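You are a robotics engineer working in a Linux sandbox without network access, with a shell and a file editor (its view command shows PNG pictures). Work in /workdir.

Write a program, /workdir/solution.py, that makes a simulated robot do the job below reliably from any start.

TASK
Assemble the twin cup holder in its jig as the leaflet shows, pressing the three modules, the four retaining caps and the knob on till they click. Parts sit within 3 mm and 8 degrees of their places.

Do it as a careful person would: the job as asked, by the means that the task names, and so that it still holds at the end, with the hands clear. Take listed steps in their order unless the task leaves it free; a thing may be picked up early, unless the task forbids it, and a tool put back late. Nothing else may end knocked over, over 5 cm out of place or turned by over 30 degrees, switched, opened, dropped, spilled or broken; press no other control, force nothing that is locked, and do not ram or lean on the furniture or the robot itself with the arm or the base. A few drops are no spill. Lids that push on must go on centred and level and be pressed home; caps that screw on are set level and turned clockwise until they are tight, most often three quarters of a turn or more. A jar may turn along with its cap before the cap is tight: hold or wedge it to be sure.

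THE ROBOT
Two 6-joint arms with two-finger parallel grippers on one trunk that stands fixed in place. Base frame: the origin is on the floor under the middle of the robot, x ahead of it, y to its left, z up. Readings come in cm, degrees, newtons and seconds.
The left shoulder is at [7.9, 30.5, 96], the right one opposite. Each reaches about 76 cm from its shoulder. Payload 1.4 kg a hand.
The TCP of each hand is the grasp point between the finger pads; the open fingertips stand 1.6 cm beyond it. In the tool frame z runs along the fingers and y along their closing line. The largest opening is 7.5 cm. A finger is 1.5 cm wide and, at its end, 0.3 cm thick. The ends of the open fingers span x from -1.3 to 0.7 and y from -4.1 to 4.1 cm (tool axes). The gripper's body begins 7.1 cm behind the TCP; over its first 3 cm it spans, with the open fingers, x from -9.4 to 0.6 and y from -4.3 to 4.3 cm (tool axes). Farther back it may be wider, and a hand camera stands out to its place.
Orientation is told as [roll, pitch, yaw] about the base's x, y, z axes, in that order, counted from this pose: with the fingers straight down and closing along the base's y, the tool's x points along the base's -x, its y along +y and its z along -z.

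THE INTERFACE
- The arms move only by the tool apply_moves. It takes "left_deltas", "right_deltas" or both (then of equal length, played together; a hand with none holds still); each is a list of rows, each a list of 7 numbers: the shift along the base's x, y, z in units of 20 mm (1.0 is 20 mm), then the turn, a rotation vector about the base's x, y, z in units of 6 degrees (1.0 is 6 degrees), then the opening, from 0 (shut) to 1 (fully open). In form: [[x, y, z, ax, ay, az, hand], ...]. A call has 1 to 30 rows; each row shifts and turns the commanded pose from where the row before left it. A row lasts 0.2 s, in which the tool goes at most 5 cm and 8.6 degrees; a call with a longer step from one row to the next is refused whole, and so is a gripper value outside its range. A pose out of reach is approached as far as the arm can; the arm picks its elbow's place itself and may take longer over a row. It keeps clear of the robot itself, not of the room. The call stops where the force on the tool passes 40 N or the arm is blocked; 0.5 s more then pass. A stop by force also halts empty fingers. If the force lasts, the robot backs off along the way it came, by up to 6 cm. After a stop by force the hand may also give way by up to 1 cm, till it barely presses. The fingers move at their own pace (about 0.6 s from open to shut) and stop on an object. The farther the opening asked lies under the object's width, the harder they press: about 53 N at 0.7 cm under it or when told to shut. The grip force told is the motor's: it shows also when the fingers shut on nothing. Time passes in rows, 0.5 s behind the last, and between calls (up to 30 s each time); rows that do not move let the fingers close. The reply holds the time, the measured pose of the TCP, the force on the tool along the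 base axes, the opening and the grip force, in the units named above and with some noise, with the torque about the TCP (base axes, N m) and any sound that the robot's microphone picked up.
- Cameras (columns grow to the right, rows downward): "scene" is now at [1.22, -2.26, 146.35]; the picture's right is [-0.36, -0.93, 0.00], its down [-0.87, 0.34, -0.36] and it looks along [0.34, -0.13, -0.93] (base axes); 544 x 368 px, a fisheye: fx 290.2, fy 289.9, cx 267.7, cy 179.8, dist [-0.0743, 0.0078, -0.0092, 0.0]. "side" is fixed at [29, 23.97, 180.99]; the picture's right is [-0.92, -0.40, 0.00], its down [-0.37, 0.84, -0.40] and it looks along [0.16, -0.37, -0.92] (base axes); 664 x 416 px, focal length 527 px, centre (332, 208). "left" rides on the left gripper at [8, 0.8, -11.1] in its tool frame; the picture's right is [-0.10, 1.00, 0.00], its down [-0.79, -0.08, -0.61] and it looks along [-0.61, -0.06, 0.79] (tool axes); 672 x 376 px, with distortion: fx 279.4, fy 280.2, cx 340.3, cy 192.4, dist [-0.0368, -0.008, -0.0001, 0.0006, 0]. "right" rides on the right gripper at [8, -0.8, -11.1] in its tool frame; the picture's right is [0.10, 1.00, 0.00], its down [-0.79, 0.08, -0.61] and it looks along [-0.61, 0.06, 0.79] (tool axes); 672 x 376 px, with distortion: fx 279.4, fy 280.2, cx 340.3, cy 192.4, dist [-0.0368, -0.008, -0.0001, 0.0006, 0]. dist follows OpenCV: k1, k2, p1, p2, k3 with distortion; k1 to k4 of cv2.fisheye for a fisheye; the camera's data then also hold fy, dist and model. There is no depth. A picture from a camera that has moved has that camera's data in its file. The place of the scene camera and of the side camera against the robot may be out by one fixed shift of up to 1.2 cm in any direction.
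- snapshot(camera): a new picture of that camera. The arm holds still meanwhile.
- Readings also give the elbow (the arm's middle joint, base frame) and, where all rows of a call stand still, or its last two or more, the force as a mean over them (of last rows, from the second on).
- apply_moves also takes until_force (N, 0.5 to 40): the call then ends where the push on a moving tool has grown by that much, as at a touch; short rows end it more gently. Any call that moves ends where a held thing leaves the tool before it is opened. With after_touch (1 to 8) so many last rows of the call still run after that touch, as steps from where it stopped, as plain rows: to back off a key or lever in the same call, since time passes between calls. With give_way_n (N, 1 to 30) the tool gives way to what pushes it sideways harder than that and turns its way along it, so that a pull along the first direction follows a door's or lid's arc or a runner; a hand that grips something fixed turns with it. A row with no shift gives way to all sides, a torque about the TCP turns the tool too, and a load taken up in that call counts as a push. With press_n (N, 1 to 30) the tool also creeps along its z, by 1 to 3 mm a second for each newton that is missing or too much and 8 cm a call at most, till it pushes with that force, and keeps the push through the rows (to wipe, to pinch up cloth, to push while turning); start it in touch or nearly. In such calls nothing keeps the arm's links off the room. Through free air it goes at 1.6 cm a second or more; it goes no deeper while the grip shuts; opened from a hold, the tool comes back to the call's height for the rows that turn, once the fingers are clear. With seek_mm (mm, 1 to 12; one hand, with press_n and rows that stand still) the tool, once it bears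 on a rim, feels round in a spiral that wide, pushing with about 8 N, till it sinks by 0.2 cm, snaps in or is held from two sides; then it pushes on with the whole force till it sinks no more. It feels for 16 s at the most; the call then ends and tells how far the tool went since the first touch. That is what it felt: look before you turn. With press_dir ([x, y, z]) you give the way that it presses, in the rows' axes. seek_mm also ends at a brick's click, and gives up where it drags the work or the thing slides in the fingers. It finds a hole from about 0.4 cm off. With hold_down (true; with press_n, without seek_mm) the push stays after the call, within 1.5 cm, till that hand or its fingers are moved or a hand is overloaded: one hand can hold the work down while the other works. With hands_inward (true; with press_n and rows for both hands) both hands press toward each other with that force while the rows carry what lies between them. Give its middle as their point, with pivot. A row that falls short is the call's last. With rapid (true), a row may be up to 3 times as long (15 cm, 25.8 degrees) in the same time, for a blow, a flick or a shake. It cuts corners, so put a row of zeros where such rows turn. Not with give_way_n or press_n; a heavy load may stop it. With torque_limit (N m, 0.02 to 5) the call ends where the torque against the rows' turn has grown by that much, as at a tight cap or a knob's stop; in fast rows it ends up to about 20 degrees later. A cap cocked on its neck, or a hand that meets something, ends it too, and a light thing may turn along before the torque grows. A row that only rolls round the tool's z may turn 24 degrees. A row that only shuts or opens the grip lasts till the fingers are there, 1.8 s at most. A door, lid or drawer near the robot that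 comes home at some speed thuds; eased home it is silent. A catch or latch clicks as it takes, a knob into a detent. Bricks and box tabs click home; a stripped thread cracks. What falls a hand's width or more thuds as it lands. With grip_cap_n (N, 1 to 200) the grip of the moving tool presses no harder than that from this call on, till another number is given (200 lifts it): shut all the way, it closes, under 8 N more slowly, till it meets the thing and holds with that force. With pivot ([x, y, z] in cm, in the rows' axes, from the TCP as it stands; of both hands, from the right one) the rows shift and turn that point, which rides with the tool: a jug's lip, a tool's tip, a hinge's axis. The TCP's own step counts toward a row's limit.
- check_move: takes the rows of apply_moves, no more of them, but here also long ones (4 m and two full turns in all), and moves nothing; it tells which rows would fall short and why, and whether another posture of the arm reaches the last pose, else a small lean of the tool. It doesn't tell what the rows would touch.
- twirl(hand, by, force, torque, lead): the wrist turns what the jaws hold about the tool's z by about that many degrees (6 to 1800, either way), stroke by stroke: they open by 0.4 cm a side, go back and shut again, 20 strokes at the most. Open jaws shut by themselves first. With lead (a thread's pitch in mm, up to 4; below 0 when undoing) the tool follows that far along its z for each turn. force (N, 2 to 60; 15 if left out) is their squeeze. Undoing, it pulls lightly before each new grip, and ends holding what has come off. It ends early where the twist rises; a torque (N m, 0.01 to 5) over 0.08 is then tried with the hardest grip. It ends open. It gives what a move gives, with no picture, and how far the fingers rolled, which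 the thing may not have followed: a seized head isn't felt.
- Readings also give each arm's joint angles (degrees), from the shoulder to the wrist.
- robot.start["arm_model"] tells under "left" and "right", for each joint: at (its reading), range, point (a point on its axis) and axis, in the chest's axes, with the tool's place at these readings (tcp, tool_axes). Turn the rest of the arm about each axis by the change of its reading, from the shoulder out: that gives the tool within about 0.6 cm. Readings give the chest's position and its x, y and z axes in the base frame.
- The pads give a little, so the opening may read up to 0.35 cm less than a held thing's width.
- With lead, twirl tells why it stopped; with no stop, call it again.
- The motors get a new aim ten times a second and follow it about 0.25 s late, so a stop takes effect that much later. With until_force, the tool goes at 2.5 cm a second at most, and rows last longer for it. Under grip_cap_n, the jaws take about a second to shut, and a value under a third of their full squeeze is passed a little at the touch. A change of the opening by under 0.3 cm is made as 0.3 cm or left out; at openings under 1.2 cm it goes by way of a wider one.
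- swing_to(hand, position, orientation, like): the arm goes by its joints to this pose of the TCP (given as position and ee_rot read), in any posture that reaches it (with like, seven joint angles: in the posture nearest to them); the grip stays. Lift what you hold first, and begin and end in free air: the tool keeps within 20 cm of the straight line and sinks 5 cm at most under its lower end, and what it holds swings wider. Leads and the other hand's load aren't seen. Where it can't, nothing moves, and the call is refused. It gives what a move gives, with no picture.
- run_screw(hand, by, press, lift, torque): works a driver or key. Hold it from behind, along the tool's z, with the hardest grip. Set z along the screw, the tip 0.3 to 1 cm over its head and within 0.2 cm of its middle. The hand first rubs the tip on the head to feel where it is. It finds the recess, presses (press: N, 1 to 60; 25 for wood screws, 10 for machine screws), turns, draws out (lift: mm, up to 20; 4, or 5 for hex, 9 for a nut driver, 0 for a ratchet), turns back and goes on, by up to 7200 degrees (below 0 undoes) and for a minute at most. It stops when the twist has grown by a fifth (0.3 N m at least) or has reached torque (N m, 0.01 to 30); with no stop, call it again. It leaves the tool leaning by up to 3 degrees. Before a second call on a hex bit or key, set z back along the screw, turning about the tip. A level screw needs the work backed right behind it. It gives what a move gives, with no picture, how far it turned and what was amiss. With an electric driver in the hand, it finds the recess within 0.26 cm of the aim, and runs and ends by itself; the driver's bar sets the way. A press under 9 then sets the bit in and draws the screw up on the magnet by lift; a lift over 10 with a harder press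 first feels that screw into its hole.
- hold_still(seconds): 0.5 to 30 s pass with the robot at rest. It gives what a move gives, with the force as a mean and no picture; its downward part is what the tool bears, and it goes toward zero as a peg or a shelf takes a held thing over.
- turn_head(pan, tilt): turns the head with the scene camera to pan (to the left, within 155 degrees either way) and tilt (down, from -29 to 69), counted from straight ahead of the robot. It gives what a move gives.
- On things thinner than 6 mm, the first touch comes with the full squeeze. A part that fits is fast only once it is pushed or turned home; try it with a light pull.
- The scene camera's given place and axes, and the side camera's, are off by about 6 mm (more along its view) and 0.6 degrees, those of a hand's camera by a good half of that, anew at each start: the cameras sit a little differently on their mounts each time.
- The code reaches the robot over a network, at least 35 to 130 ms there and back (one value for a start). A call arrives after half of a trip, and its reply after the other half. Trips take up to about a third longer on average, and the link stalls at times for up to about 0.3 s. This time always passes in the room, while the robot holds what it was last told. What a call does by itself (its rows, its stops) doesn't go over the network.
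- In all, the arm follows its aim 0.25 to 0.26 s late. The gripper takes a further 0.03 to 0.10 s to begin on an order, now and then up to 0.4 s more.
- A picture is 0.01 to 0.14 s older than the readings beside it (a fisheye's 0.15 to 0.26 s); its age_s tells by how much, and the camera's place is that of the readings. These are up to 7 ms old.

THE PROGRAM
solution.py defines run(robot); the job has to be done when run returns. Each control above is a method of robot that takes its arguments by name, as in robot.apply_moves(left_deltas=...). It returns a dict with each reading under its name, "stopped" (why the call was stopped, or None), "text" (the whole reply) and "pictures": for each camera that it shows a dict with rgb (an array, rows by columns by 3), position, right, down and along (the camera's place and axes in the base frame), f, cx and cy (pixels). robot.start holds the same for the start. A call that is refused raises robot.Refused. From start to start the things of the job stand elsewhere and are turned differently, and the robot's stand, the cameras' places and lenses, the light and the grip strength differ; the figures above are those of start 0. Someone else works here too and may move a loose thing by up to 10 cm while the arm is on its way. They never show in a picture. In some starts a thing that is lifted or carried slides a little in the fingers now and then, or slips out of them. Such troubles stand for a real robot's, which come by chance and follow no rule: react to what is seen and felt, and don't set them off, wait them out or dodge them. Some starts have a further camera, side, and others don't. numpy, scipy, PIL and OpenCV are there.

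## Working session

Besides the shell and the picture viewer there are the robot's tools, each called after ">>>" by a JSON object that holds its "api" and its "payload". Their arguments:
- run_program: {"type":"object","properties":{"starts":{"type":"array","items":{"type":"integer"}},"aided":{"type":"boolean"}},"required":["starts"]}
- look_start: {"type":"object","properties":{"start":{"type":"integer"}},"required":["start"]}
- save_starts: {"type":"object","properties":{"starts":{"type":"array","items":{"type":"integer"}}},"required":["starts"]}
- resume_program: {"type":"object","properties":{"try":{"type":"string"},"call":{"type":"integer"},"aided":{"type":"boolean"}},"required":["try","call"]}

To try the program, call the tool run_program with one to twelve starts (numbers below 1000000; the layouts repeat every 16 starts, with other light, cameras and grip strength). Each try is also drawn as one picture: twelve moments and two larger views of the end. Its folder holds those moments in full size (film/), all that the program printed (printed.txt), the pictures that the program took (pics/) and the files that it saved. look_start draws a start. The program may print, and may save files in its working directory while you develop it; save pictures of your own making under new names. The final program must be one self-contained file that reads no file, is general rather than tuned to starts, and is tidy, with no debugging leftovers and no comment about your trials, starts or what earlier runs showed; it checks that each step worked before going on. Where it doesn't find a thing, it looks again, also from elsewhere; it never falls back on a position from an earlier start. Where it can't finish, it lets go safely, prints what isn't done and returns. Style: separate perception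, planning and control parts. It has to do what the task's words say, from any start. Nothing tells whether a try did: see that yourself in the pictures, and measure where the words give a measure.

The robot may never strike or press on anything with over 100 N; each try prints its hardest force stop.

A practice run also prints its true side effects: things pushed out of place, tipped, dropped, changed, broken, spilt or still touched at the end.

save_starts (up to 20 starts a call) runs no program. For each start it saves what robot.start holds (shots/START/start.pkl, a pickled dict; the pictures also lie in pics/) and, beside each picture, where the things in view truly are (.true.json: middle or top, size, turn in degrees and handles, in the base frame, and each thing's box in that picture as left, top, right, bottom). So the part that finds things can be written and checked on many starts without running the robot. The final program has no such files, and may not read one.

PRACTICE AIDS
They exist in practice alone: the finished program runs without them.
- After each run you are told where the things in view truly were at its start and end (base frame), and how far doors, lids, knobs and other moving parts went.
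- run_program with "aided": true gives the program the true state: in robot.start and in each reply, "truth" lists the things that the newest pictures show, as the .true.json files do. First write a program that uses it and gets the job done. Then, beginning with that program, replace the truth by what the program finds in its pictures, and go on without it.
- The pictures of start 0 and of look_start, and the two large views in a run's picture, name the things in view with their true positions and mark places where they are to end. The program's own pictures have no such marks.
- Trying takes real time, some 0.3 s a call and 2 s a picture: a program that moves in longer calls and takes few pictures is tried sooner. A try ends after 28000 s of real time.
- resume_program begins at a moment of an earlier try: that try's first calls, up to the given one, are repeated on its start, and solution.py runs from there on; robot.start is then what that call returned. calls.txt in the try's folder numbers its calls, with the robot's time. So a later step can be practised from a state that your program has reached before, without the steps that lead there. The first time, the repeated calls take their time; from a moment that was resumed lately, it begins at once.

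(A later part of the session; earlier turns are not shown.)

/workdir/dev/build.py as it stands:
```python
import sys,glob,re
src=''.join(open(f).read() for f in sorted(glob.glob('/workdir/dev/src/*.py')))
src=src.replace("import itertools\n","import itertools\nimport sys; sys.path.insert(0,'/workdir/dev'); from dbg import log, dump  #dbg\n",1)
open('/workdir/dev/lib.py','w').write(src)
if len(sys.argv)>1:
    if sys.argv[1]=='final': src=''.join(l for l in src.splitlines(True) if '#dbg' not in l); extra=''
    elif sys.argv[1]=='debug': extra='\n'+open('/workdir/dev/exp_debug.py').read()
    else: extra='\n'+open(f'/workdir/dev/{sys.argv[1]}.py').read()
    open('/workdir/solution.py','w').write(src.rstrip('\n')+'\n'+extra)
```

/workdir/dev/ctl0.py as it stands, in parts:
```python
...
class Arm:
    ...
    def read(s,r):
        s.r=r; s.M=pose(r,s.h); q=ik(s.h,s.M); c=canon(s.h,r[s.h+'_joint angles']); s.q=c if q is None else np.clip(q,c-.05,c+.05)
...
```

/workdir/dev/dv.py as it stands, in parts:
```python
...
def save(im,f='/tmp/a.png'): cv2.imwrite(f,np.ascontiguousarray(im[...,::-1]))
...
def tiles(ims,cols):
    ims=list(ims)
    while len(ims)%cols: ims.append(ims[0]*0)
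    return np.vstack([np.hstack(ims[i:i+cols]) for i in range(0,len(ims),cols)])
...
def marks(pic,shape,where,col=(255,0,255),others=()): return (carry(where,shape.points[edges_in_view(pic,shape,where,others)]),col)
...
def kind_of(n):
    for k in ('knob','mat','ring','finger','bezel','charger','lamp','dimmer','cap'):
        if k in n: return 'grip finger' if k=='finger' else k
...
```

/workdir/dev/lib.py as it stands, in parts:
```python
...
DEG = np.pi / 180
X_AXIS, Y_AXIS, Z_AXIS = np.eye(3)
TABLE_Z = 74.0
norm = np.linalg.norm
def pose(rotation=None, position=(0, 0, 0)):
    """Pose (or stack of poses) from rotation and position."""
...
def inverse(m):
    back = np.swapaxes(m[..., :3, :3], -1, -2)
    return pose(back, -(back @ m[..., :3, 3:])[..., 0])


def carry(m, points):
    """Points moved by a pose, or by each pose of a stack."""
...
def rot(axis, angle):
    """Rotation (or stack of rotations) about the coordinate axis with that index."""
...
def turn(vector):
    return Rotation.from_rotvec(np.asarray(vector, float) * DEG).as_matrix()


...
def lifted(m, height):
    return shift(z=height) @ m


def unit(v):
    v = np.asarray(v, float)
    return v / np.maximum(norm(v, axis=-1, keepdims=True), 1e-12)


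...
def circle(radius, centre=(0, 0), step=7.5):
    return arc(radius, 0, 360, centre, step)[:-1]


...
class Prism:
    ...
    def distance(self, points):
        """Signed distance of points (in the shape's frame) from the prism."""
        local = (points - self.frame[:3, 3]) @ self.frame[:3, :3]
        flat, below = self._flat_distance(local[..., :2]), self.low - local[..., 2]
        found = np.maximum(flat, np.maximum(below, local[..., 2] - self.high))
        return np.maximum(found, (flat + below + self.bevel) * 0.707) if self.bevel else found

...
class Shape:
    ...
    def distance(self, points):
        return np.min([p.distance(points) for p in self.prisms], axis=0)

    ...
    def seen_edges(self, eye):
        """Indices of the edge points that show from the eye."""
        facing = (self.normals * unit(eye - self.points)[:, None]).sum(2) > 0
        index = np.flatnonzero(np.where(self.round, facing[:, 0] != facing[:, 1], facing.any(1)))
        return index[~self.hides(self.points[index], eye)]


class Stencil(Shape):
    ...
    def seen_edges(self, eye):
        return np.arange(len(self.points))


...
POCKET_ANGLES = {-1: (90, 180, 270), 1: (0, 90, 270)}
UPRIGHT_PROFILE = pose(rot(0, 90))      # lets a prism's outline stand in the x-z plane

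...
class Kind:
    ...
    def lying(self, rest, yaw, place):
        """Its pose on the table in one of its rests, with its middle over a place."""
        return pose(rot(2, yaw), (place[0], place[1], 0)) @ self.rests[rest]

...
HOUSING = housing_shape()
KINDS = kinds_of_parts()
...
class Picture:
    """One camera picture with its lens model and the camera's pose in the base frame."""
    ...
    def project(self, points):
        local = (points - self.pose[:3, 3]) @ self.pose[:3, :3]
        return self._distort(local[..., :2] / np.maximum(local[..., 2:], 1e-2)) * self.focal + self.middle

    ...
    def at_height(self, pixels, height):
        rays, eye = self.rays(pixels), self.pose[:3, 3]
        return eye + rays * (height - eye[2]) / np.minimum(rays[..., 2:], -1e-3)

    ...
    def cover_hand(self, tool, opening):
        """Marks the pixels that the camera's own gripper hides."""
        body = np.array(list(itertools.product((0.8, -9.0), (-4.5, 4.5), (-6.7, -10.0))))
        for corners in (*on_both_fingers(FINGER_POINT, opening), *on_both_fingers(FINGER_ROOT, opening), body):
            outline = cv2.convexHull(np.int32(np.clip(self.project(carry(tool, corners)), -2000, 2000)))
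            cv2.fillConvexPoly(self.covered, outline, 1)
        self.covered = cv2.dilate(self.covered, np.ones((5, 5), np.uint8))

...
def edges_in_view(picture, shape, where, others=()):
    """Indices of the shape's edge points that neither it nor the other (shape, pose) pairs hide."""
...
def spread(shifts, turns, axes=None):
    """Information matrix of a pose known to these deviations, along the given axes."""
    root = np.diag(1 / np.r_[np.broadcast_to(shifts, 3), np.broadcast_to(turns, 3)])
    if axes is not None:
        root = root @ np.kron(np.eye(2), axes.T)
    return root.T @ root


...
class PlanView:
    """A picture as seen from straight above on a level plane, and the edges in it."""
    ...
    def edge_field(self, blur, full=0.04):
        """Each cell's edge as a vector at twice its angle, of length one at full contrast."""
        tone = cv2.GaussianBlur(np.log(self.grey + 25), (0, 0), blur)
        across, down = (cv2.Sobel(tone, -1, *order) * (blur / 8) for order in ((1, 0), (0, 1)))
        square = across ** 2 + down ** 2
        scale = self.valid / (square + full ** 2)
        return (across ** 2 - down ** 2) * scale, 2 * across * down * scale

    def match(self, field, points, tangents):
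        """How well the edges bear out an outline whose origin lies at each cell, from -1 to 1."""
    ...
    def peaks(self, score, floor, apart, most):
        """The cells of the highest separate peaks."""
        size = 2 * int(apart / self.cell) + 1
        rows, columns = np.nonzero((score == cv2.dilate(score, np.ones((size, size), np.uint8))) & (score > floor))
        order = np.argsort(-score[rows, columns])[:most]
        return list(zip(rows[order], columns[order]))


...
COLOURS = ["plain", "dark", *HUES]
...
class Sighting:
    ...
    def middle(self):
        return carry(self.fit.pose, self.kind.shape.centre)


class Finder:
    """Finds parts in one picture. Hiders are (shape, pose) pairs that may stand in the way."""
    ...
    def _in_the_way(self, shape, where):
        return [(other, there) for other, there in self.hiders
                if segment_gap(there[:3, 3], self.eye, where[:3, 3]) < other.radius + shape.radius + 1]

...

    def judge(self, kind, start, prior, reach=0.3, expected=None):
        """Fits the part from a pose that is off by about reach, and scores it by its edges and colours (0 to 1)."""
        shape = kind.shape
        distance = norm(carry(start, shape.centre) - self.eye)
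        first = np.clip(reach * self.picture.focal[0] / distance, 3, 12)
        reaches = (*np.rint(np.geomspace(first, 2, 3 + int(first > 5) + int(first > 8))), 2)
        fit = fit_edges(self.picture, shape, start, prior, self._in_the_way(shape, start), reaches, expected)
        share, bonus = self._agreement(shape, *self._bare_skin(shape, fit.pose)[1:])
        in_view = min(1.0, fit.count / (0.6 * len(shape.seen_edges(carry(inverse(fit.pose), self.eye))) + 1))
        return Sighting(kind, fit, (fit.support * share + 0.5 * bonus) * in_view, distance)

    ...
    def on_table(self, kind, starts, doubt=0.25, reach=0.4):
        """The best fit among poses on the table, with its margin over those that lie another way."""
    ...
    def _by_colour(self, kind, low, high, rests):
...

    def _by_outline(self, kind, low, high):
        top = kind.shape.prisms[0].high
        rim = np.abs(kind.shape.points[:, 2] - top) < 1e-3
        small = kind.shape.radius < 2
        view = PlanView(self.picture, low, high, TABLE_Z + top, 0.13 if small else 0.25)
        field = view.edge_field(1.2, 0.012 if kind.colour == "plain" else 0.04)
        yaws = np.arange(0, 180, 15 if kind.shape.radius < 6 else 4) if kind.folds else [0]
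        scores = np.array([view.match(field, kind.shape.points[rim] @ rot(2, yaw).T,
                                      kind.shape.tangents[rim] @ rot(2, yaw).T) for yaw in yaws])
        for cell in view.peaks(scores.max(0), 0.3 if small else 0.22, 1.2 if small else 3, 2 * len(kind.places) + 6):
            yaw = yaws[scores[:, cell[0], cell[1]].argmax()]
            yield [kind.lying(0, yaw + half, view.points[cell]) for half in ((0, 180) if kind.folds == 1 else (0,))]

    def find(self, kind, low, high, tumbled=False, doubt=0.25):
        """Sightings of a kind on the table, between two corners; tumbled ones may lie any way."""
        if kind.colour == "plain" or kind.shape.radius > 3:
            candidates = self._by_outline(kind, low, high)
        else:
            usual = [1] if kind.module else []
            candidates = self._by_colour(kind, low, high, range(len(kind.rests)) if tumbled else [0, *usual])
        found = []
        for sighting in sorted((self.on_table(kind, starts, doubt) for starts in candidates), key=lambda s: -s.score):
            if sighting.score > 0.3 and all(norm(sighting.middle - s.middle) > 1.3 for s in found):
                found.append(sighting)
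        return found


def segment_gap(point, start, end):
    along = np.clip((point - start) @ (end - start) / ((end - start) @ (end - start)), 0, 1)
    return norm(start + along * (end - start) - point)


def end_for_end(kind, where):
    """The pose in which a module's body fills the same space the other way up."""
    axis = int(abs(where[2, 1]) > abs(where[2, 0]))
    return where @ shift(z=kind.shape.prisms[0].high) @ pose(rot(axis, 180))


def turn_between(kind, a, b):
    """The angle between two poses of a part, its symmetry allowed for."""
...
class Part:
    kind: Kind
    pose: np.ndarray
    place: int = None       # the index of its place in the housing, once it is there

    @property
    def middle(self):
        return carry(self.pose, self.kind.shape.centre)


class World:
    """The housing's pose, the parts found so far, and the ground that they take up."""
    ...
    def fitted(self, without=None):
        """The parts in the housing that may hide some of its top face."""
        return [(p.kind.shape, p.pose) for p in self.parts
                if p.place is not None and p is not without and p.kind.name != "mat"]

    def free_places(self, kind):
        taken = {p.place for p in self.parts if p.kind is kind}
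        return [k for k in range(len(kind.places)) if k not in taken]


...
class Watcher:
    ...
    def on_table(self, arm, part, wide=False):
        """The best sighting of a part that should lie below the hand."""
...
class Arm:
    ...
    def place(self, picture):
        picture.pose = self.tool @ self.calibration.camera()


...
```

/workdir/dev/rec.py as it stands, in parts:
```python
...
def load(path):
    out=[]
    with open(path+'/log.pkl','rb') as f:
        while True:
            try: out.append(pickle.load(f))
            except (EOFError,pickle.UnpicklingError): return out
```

```bash
cd /workdir/dev; python - <<'E'
p='src/47_finding.py'; s=open(p).read()
old=s[s.index("    def _by_outline("):s.index("def segment_gap")]
new='''    def _by_outline(self, kind, low, high):
        shape = kind.shape
        top = shape.prisms[0].high
        rim = np.abs(shape.points[:, 2] - top) < 1e-3
        margin = shape.radius + 0.5
        view = PlanView(self.picture, low - margin, high + margin, TABLE_Z + top, 0.12 * shape.radius ** 0.45)
        field = view.edge_field(1.2, 0.012 if kind.colour == "plain" else 0.04)
        yaws = np.arange(0, 180, 15 if shape.radius < 6 else 5) if kind.folds else [0]
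        scores = np.array([view.match(field, shape.points[rim] @ rot(2, yaw).T, shape.tangents[rim] @ rot(2, yaw).T)
                           for yaw in yaws])
        inside = ((view.points[..., :2] > low) & (view.points[..., :2] < high)).all(-1)
        floor, apart = (0.3, 1.2) if shape.radius < 2 else (0.2, 3)
        for cell in view.peaks(scores.max(0) * inside, floor, apart, 2 * len(kind.places) + 1):
            yaw = yaws[scores[:, cell[0], cell[1]].argmax()]
            yield [kind.lying(0, yaw + half, view.points[cell]) for half in ((0, 180) if kind.folds == 1 else (0,))]

    def shows(self, kind, place, reach):
        """Whether the picture shows a place on the table, with enough of the kind's colour within reach of it."""
        pixels = self.picture.project(np.c_[np.vstack([circle(r, place[:2], 10) for r in np.arange(0.3, reach, 0.4)]),
                                            np.full(36 * len(np.arange(0.3, reach, 0.4)), TABLE_Z + 0.8)])
        columns, rows = pixels[self.picture.shows(pixels)].astype(int).T
        return (self.colours[rows, columns] == COLOURS.index(kind.colour)).sum() > kind.shape.radius ** 2

    def find(self, kind, place, reach, tumbled=False):
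        """Sightings of a kind on the table, within reach of a place; tumbled ones may lie any way."""
        low, high = place[:2] - reach, place[:2] + reach
        if kind.colour == "plain" or kind.flat:
            candidates = self._by_outline(kind, low, high) if self.shows(kind, place, 1.2 * reach + 2) else []
        else:
            usual = [0, 1] if kind.module else [0]
            candidates = self._by_colour(kind, low, high, range(len(kind.rests)) if tumbled else usual)
        found = []
        for sighting in sorted((self.on_table(kind, starts) for starts in candidates), key=lambda s: -s.score):
            if sighting.score > 0.3 and all(norm(sighting.middle - s.middle) > 1.3 for s in found):
                found.append(sighting)
        return found


'''
s=s.replace(old,new); open(p,'w').write(s)
E
cat > src/58_survey.py <<'E'
# ======================================================================================
# Perception: the survey of the bench
# ======================================================================================

def overlap(kind, where, part):
    """Whether a part of that kind, at that pose, would lie within another part."""
    points = carry(inverse(part.pose) @ where, kind.shape.skin - 0.1 * kind.shape.skin_normals)
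    return (part.kind.shape.distance(points) < 0.15).mean() > 0.2


class Survey:
    """Finds loose parts in several pictures, each taken of one spot of the bench."""

    REACH = 11.5

    def __init__(self, world):
        self.world, self.views = world, []

    def add(self, picture, spot):
        self.views.append((Finder(picture, self.world.fixed()), spot))

    def _merit(self, sighting):
        """How well the best placed pictures bear out a sighting."""
        kind, scores = sighting.kind, [sighting.score]
        near = sorted((finder for finder, _ in self.views), key=lambda finder: norm(finder.eye - sighting.middle))
        for finder in near:
            if len(scores) < 4 and finder.sees(kind, sighting.fit.pose):
                scores.append(finder.judge(kind, sighting.fit.pose, spread((1, 1, 0.2), (0.5, 0.5, 5)), 0.8).score)
        return np.mean(sorted(scores)[-3:]) * (0.85 + 0.05 * min(len(scores), 3))

    def candidates(self, kind, tumbled=False):
        """The separate sightings of a kind that other pictures bear out, the best first."""
        sightings = [s for finder, spot in self.views for s in finder.find(kind, spot, self.REACH, tumbled)
                     if self.world.on_bench(s.middle)]
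        sightings.sort(key=lambda s: s.distance / 150 - s.score - 0.2 * min(s.margin, 0.3))
        separate = []
        for sighting in sightings:
            if all(norm(sighting.middle - s.middle) > 1.0 + 0.5 * kind.shape.radius for s in separate):
                separate.append(sighting)
        for sighting in separate:
            sighting.score = self._merit(sighting)
        return sorted(separate, key=lambda s: -s.score)

    def complete(self, kind, tumbled=False, floor=0.4):
        """Adds the missing parts of a kind to the world, as far as the pictures show them."""
        world = self.world
        if world.missing(kind):
            for sighting in self.candidates(kind, tumbled):
                log('  cand', kind.name, sighting.score, sighting.margin, carry(inverse(world.housing), sighting.middle), any(overlap(kind, sighting.fit.pose, part) for part in world.parts))  #dbg
                if world.missing(kind) and sighting.score > floor and not any(
                        overlap(kind, sighting.fit.pose, part) for part in world.parts):
                    world.add(Part(kind, settled(kind, sighting.fit.pose), certainty=min(sighting.margin, 0.3)))
        return not world.missing(kind)


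E
python - <<'E'
p='/workdir/dev/src/47_finding.py'; s=open(p).read()
s=s.replace('''    def judge(self''','''    def sees(self, kind, where):
        """Whether most of a part at that pose would be in view."""
        shape = kind.shape
        if not self.picture.shows(self.picture.project(carry(where, shape.centre)), 0) and not kind.flat:
            return False
        in_view = edges_in_view(self.picture, shape, where, self._in_the_way(shape, where))
        return len(in_view) > 0.6 * len(shape.seen_edges(carry(inverse(where), self.eye)))

    def judge(self''',1)
s=s.replace('''def end_for_end(''','''def settled(kind, where, level=TABLE_Z):
    """The pose in which a part that nearly rests on a level surface truly does."""
    if kind.folds or abs(where[2, 2]) > 0.7:
        down = where[:3, np.abs(where[2, :3]).argmax()]
    else:
        down = unit(np.cross(where[:3, 2], np.cross(where[:3, 2], Z_AXIS)))
    swing = np.cross(down * -np.sign(down[2]), -Z_AXIS)
    axes = turn(unit(swing) * np.arcsin(norm(swing)) / DEG) @ where[:3, :3]
    upright = pose(axes, carry(where, kind.shape.centre) - axes @ kind.shape.centre)
    return lifted(upright, level - carry(upright, kind.shape.vertices)[:, 2].min())


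def end_for_end(''',1)
open(p,'w').write(s)
p='/workdir/dev/src/55_world.py'; s=open(p).read()
s=s.replace('''    place: int = None       # the index of its place in the housing, once it is there
''','''    place: int = None       # the index of its place in the housing, once it is there
    certainty: float = 0.0  # how sure it is which way round it lies, from 0 to 1
''')
s=s.replace('''    def free_places(''','''    def fixed(self):
        return [(HOUSING, self.housing), *self.fitted()]

    def on_bench(self, point):
        """Whether a point lies over this job's stretch of the bench."""
        return cv2.pointPolygonTest(np.float32(BENCH), carry(inverse(self.housing), point)[:2].tolist(), False) > 0

    def missing(self, kind):
        return len(kind.places) - sum(part.kind is kind for part in self.parts)

    def free_places(''')
open(p,'w').write(s)
p='/workdir/dev/src/30_parts.py'; s=open(p).read()
s=s.replace('''UPRIGHT_PROFILE =''','''# The jig is fixed to the bench. This job's stretch of it ends at the next station, the leaflet and the wall.
WALL_X = 36.5
BENCH = [(-56, -20), (WALL_X, -20), (WALL_X, 33), (25, 33), (25, 28), (-23, 28), (-23, 33), (-37, 33), (-37, 10), (-56, 10)]
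UPRIGHT_PROFILE =''')
open(p,'w').write(s)
E
python build.py; cat > sv.py <<'E'
from dv import *
import lib
D=pickle.load(open('d016.pkl','rb')); LAY=pickle.load(open('lay.pkl','rb'))
def pic(v):
    p=Picture(v['pic'],v['pose']); p.cover_hand(v['tool'],v['width']); return p
def survey(st):
    H,V,T=D[st]; w=World(H); S=Survey(w)
    for v in V:
        if v['tag']=='survey':
            p=pic(v); S.add(p,p.at_height(p.middle-(0,34),TABLE_Z))
    Ht=LAY[st][0]; T=[(kind_of(t['name']),carry(H@inverse(Ht),t['centre'])*[1,1,0]+[0,0,t['centre'][2]]) for t in T]
    return w,S,T
if __name__=='__main__':
    for st in map(int,sys.argv[1].split(',')):
        w,S,T=survey(st); print('start',st)
        for K in (KINDS[kind_of(k)] for k in sys.argv[2].split(',')) if len(sys.argv)>2 else sorted(KINDS.values(),key=lambda k:-k.shape.radius):
            t0=time.process_time(); C=S.candidates(K); dt=time.process_time()-t0; out=[]
            for s in C[:len(K.places)+2]:
                e=min([norm(s.middle[:2]-c[:2]) for n,c in T if n==K.name],default=99); ov=any(overlap(K,s.fit.pose,p) for p in w.parts)
                out.append(f'{s.score:.2f}'+('x' if ov else '')+(f'[{e:.1f}]' if e<2.5 else '(%.0f,%.0f)'%tuple(carry(inverse(w.housing),s.middle)[:2])))
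                if w.missing(K) and not ov and s.score>.4: w.add(Part(K,settled(K,s.fit.pose)))
            print(f' {K.name[:6]} {dt:.1f}s',*out,'MISSING' if w.missing(K) else '',end=' |')
        print()
E
python sv.py 0,1,2,3 > /tmp/o1 & python sv.py 4,5,6,7 > /tmp/o2; wait; cat /tmp/o1 /tmp/o2
```

```text
start 0
 bezel 4.7s 0.84[1.1] 0.40x(-6,11) 0.28x(5,10)  | ring 2.5s 0.95[1.0] 0.91[1.0] 0.51x(6,17) 0.47x(-6,17)  | mat 1.5s 0.95[0.8] 0.95[0.8]  | dimmer 0.2s 0.65[0.9]  | charge 1.2s 0.87[1.0] 0.32(14,-2)  | grip f 1.7s 0.91[1.0] 0.90[0.9] 0.89[1.0] 0.89[1.0] 0.87[1.1] 0.84[1.0]  | lamp 0.3s 0.78[1.0]  | knob 1.8s 0.80(-44,10) 0.75[1.0] 0.55(22,-15)  | cap 3.4s 0.91(21,-11) 0.90(30,16) 0.89[0.9] 0.88(18,7) 0.65(16,26) 0.61x(4,-12)  |
start 1
 bezel 5.4s 0.66[1.8] 0.34x(5,9) 0.25x(-7,11)  | ring 2.7s 0.96[2.4] 0.90[1.4] 0.48x(-6,16) 0.39(-19,-8)  | mat 1.4s 0.93[2.3] 0.93[1.9]  | dimmer 0.4s 0.64[0.9]  | charge 0.9s 0.84[0.8]  | grip f 1.4s 0.83(-31,19) 0.74[2.0] 0.73(-34,10) 0.71[1.4] 0.66[1.3] 0.56(-16,26)  | lamp 0.5s 0.86[1.3]  | knob 1.9s 0.78[1.0] 0.73(-44,10) 0.46x(0,11)  | cap 3.4s 0.93(29,-3) 0.89(7,-15) 0.86(4,-9) 0.78[0.7] 0.60x(14,-14) 0.56(12,5)  |
start 2
 bezel 3.9s 0.78[1.6] 0.38x(4,13)  | ring 2.3s 0.91[1.2] 0.90[1.0] 0.54x(4,19) 0.53x(-7,19)  | mat 1.1s 0.92[1.1] 0.91[0.9]  | dimmer 0.2s 0.70[1.0]  | charge 0.8s 0.92[0.9] 0.25x(-13,22)  | grip f 1.6s 0.91[0.9] 0.87[0.7] 0.74[0.7] 0.71[0.9] 0.69[0.7] 0.60[1.1]  | lamp 0.2s 0.76[0.9]  | knob 1.8s 0.82[1.0] 0.69(-44,10) 0.51x(-1,14)  | cap 3.4s 0.90[0.8] 0.87(17,3) 0.87(17,-15) 0.85(11,-13) 0.63x(29,-10) 0.56(35,-3)  |
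start 3
 bezel 4.3s 0.79[1.8] 0.40x(5,9)  | ring 2.9s 0.97[1.4] 0.88[1.9] 0.54x(-7,15) 0.47x(4,15)  | mat 1.5s MISSING | dimmer 0.3s 0.66[1.8]  | charge 1.3s 0.87[1.9] 0.28(14,-3)  | grip f 1.2s 0.83[2.0] 0.79[1.4] 0.79[1.7] 0.79[2.0] 0.77[1.6] 0.75[1.8]  | lamp 0.1s 0.75[1.8]  | knob 1.7s 0.87[1.8] 0.75(-44,10) 0.52(-14,17)  | cap 4.1s 0.88[2.0] 0.88[1.4] 0.86(24,5) 0.85(18,7) 0.66x(17,20) 0.61x(-15,7)  |
start 4
 bezel 4.8s 0.77[1.5] 0.44x(-3,12)  | ring 2.4s 0.97[1.4] 0.91[1.8] 0.63x(-2,17) 0.48x(9,15)  | mat 0.8s 0.94[2.3] MISSING | dimmer 0.3s 0.74[1.9]  | charge 1.3s 0.85[2.2] 0.28x(15,16) 0.25(13,-3)  | grip f 1.2s 0.89[2.3] 0.89[1.5] 0.88[2.1] 0.87[2.2] 0.82[1.7] 0.78[1.4]  | lamp 0.5s 0.77[2.2]  | knob 1.7s 0.82[2.3] 0.78(-44,10) 0.56x(-5,23)  | cap 4.0s 0.89(-6,-9) 0.88(21,-11) 0.87[2.4] 0.82[2.4] 0.64x(-31,3) 0.60x(-3,-16)  |
start 5
 bezel 4.8s 0.78[1.4] 0.33x(6,13) 0.24x(-6,12)  | ring 2.5s 0.98[1.1] 0.93[1.0] 0.56x(5,20) 0.54x(-6,18)  | mat 1.0s 0.92[1.0] 0.31[2.3] MISSING | dimmer 0.4s 0.74[0.9]  | charge 1.2s 0.85[1.0] 0.25(13,-3)  | grip f 1.3s 0.92[1.0] 0.91[1.0] 0.89[0.8] 0.87[1.6] 0.83[1.0] 0.78[0.9]  | lamp 0.2s 0.84[0.9]  | knob 1.6s 0.47(-0,14) 0.45(21,-16) 0.44x(22,-1)  | cap 2.9s 0.88[0.8] 0.88(21,-15) 0.87(29,-6) 0.87(25,-10) 0.59x(21,-1) 0.54x(-11,12)  |
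start 6
 bezel 4.9s 0.72[0.9] 0.38x(7,9)  | ring 2.5s 0.96[1.0] 0.92[1.0] 0.52x(-4,16) 0.45x(7,14)  | mat 1.3s 0.93[1.0] 0.73[1.2]  | dimmer 0.3s 0.64[0.9]  | charge 1.6s 0.92[0.8] 0.21(13,-3)  | grip f 1.0s 0.86[0.7] 0.84[0.7] 0.82[0.6] 0.80[0.5] 0.75[0.7] 0.72[0.4]  | lamp 0.2s 0.77[0.9]  | knob 1.7s 0.79[0.7] 0.50(16,27) 0.50(-12,-7)  | cap 3.5s 0.90[0.8] 0.85(27,-6) 0.84[0.9] 0.84(4,-13) 0.67(12,5) 0.63(20,26)  |
start 7
 bezel 8.9s MISSING | ring 2.9s 0.95[0.9] 0.55(-4,20) 0.45[1.4] 0.36(7,9)  | mat 1.7s MISSING | dimmer 1.2s 0.69[1.0]  | charge 0.0s MISSING | grip f 0.0s MISSING | lamp 0.0s MISSING | knob 0.7s 0.75[1.0] 0.44(-9,15) 0.39(-9,24)  | cap 2.0s 0.88(-3,-10) 0.85[0.9] 0.58x(11,-10) 0.55(-7,26) 0.52(-3,28) 0.50(-9,24)  |
```

```bash
cd /workdir/dev; cat > t.py <<'E'
from sv import *
ims=[]
for st,name,k in ((3,'mat',0),(4,'mat',0),(5,'mat',1),(5,'knob',0),(0,'knob',0),(0,'w',0)):
    w,S,T=survey(st); K=KINDS[name if name!='w' else 'knob']; c=[c for n,c in T if n==name][k] if name!='w' else carry(w.housing,[-44,10,-5.3])
    V=sorted(S.views,key=lambda v:norm(v[1]-c))[:3]
    for f,spot in V:
        p=f.picture; C=list(f._by_outline(K,c[:2]-3,c[:2]+3)); s=f.on_table(K,C[0]) if C else None
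        cm=np.array([(200,200,200),(0,0,0),(255,128,0),(255,255,0),(0,255,0),(0,0,255)],'u1')[f.colours]
        ims.append(upright(p,c,K.shape.radius+1.5,230,[marks(p,K.shape,s.fit.pose)] if s else [],f'{st} {f.shows(K,spot,15.8)} {np.abs(spot-c)[:2].max():.0f} '+(f'{s.score:.2f} {s.fit.support:.2f}' if s else '-')))
save(tiles(ims,6))
E
python t.py
```

```text
(no output)
```

View /tmp/a.png

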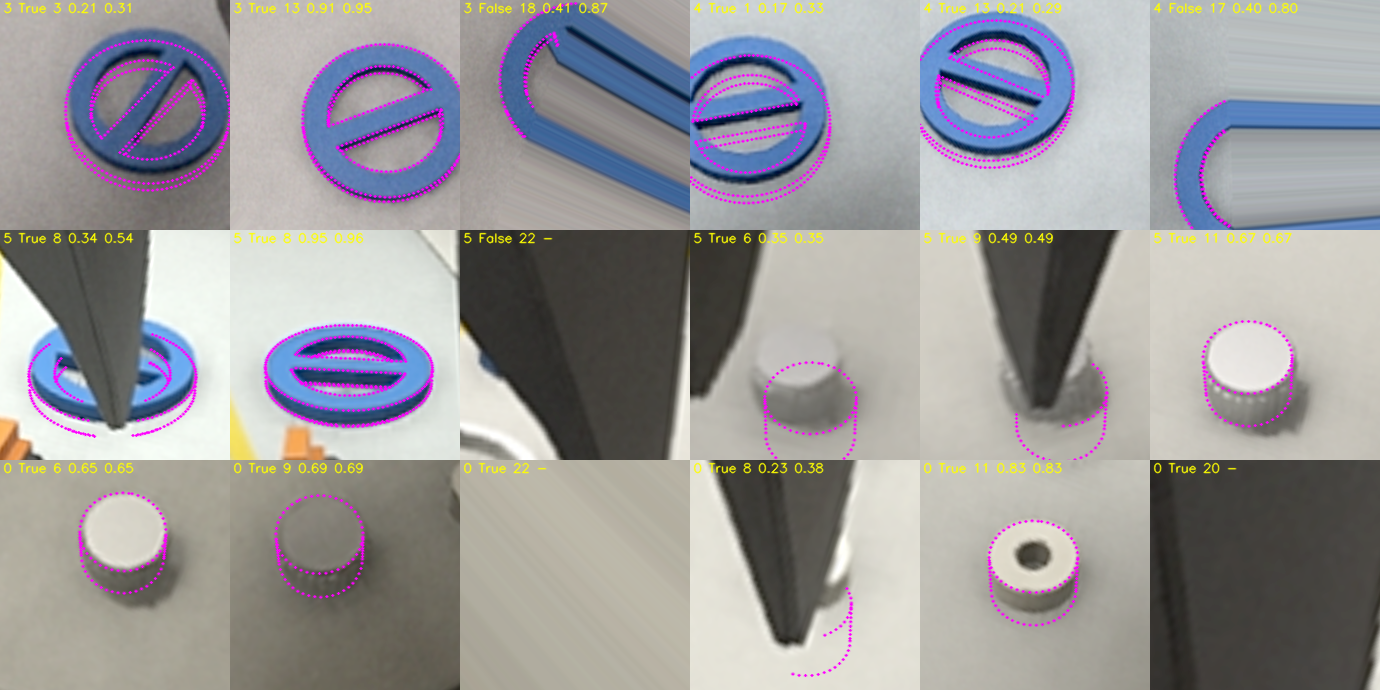

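```bash
cd /workdir/dev; wc -l src/*.py
```

```text
   100 src/10_geometry.py
   172 src/20_shapes.py
   141 src/25_robot.py
   184 src/30_parts.py
   176 src/40_edges.py
   100 src/45_search.py
   243 src/47_finding.py
    79 src/50_calibration.py
    51 src/55_world.py
   101 src/57_watch.py
    55 src/58_survey.py
    97 src/60_clearance.py
   164 src/62_grasps.py
    45 src/64_paths.py
    22 src/66_views.py
   187 src/70_arm.py
   104 src/80_fit.py
  2021 total
```

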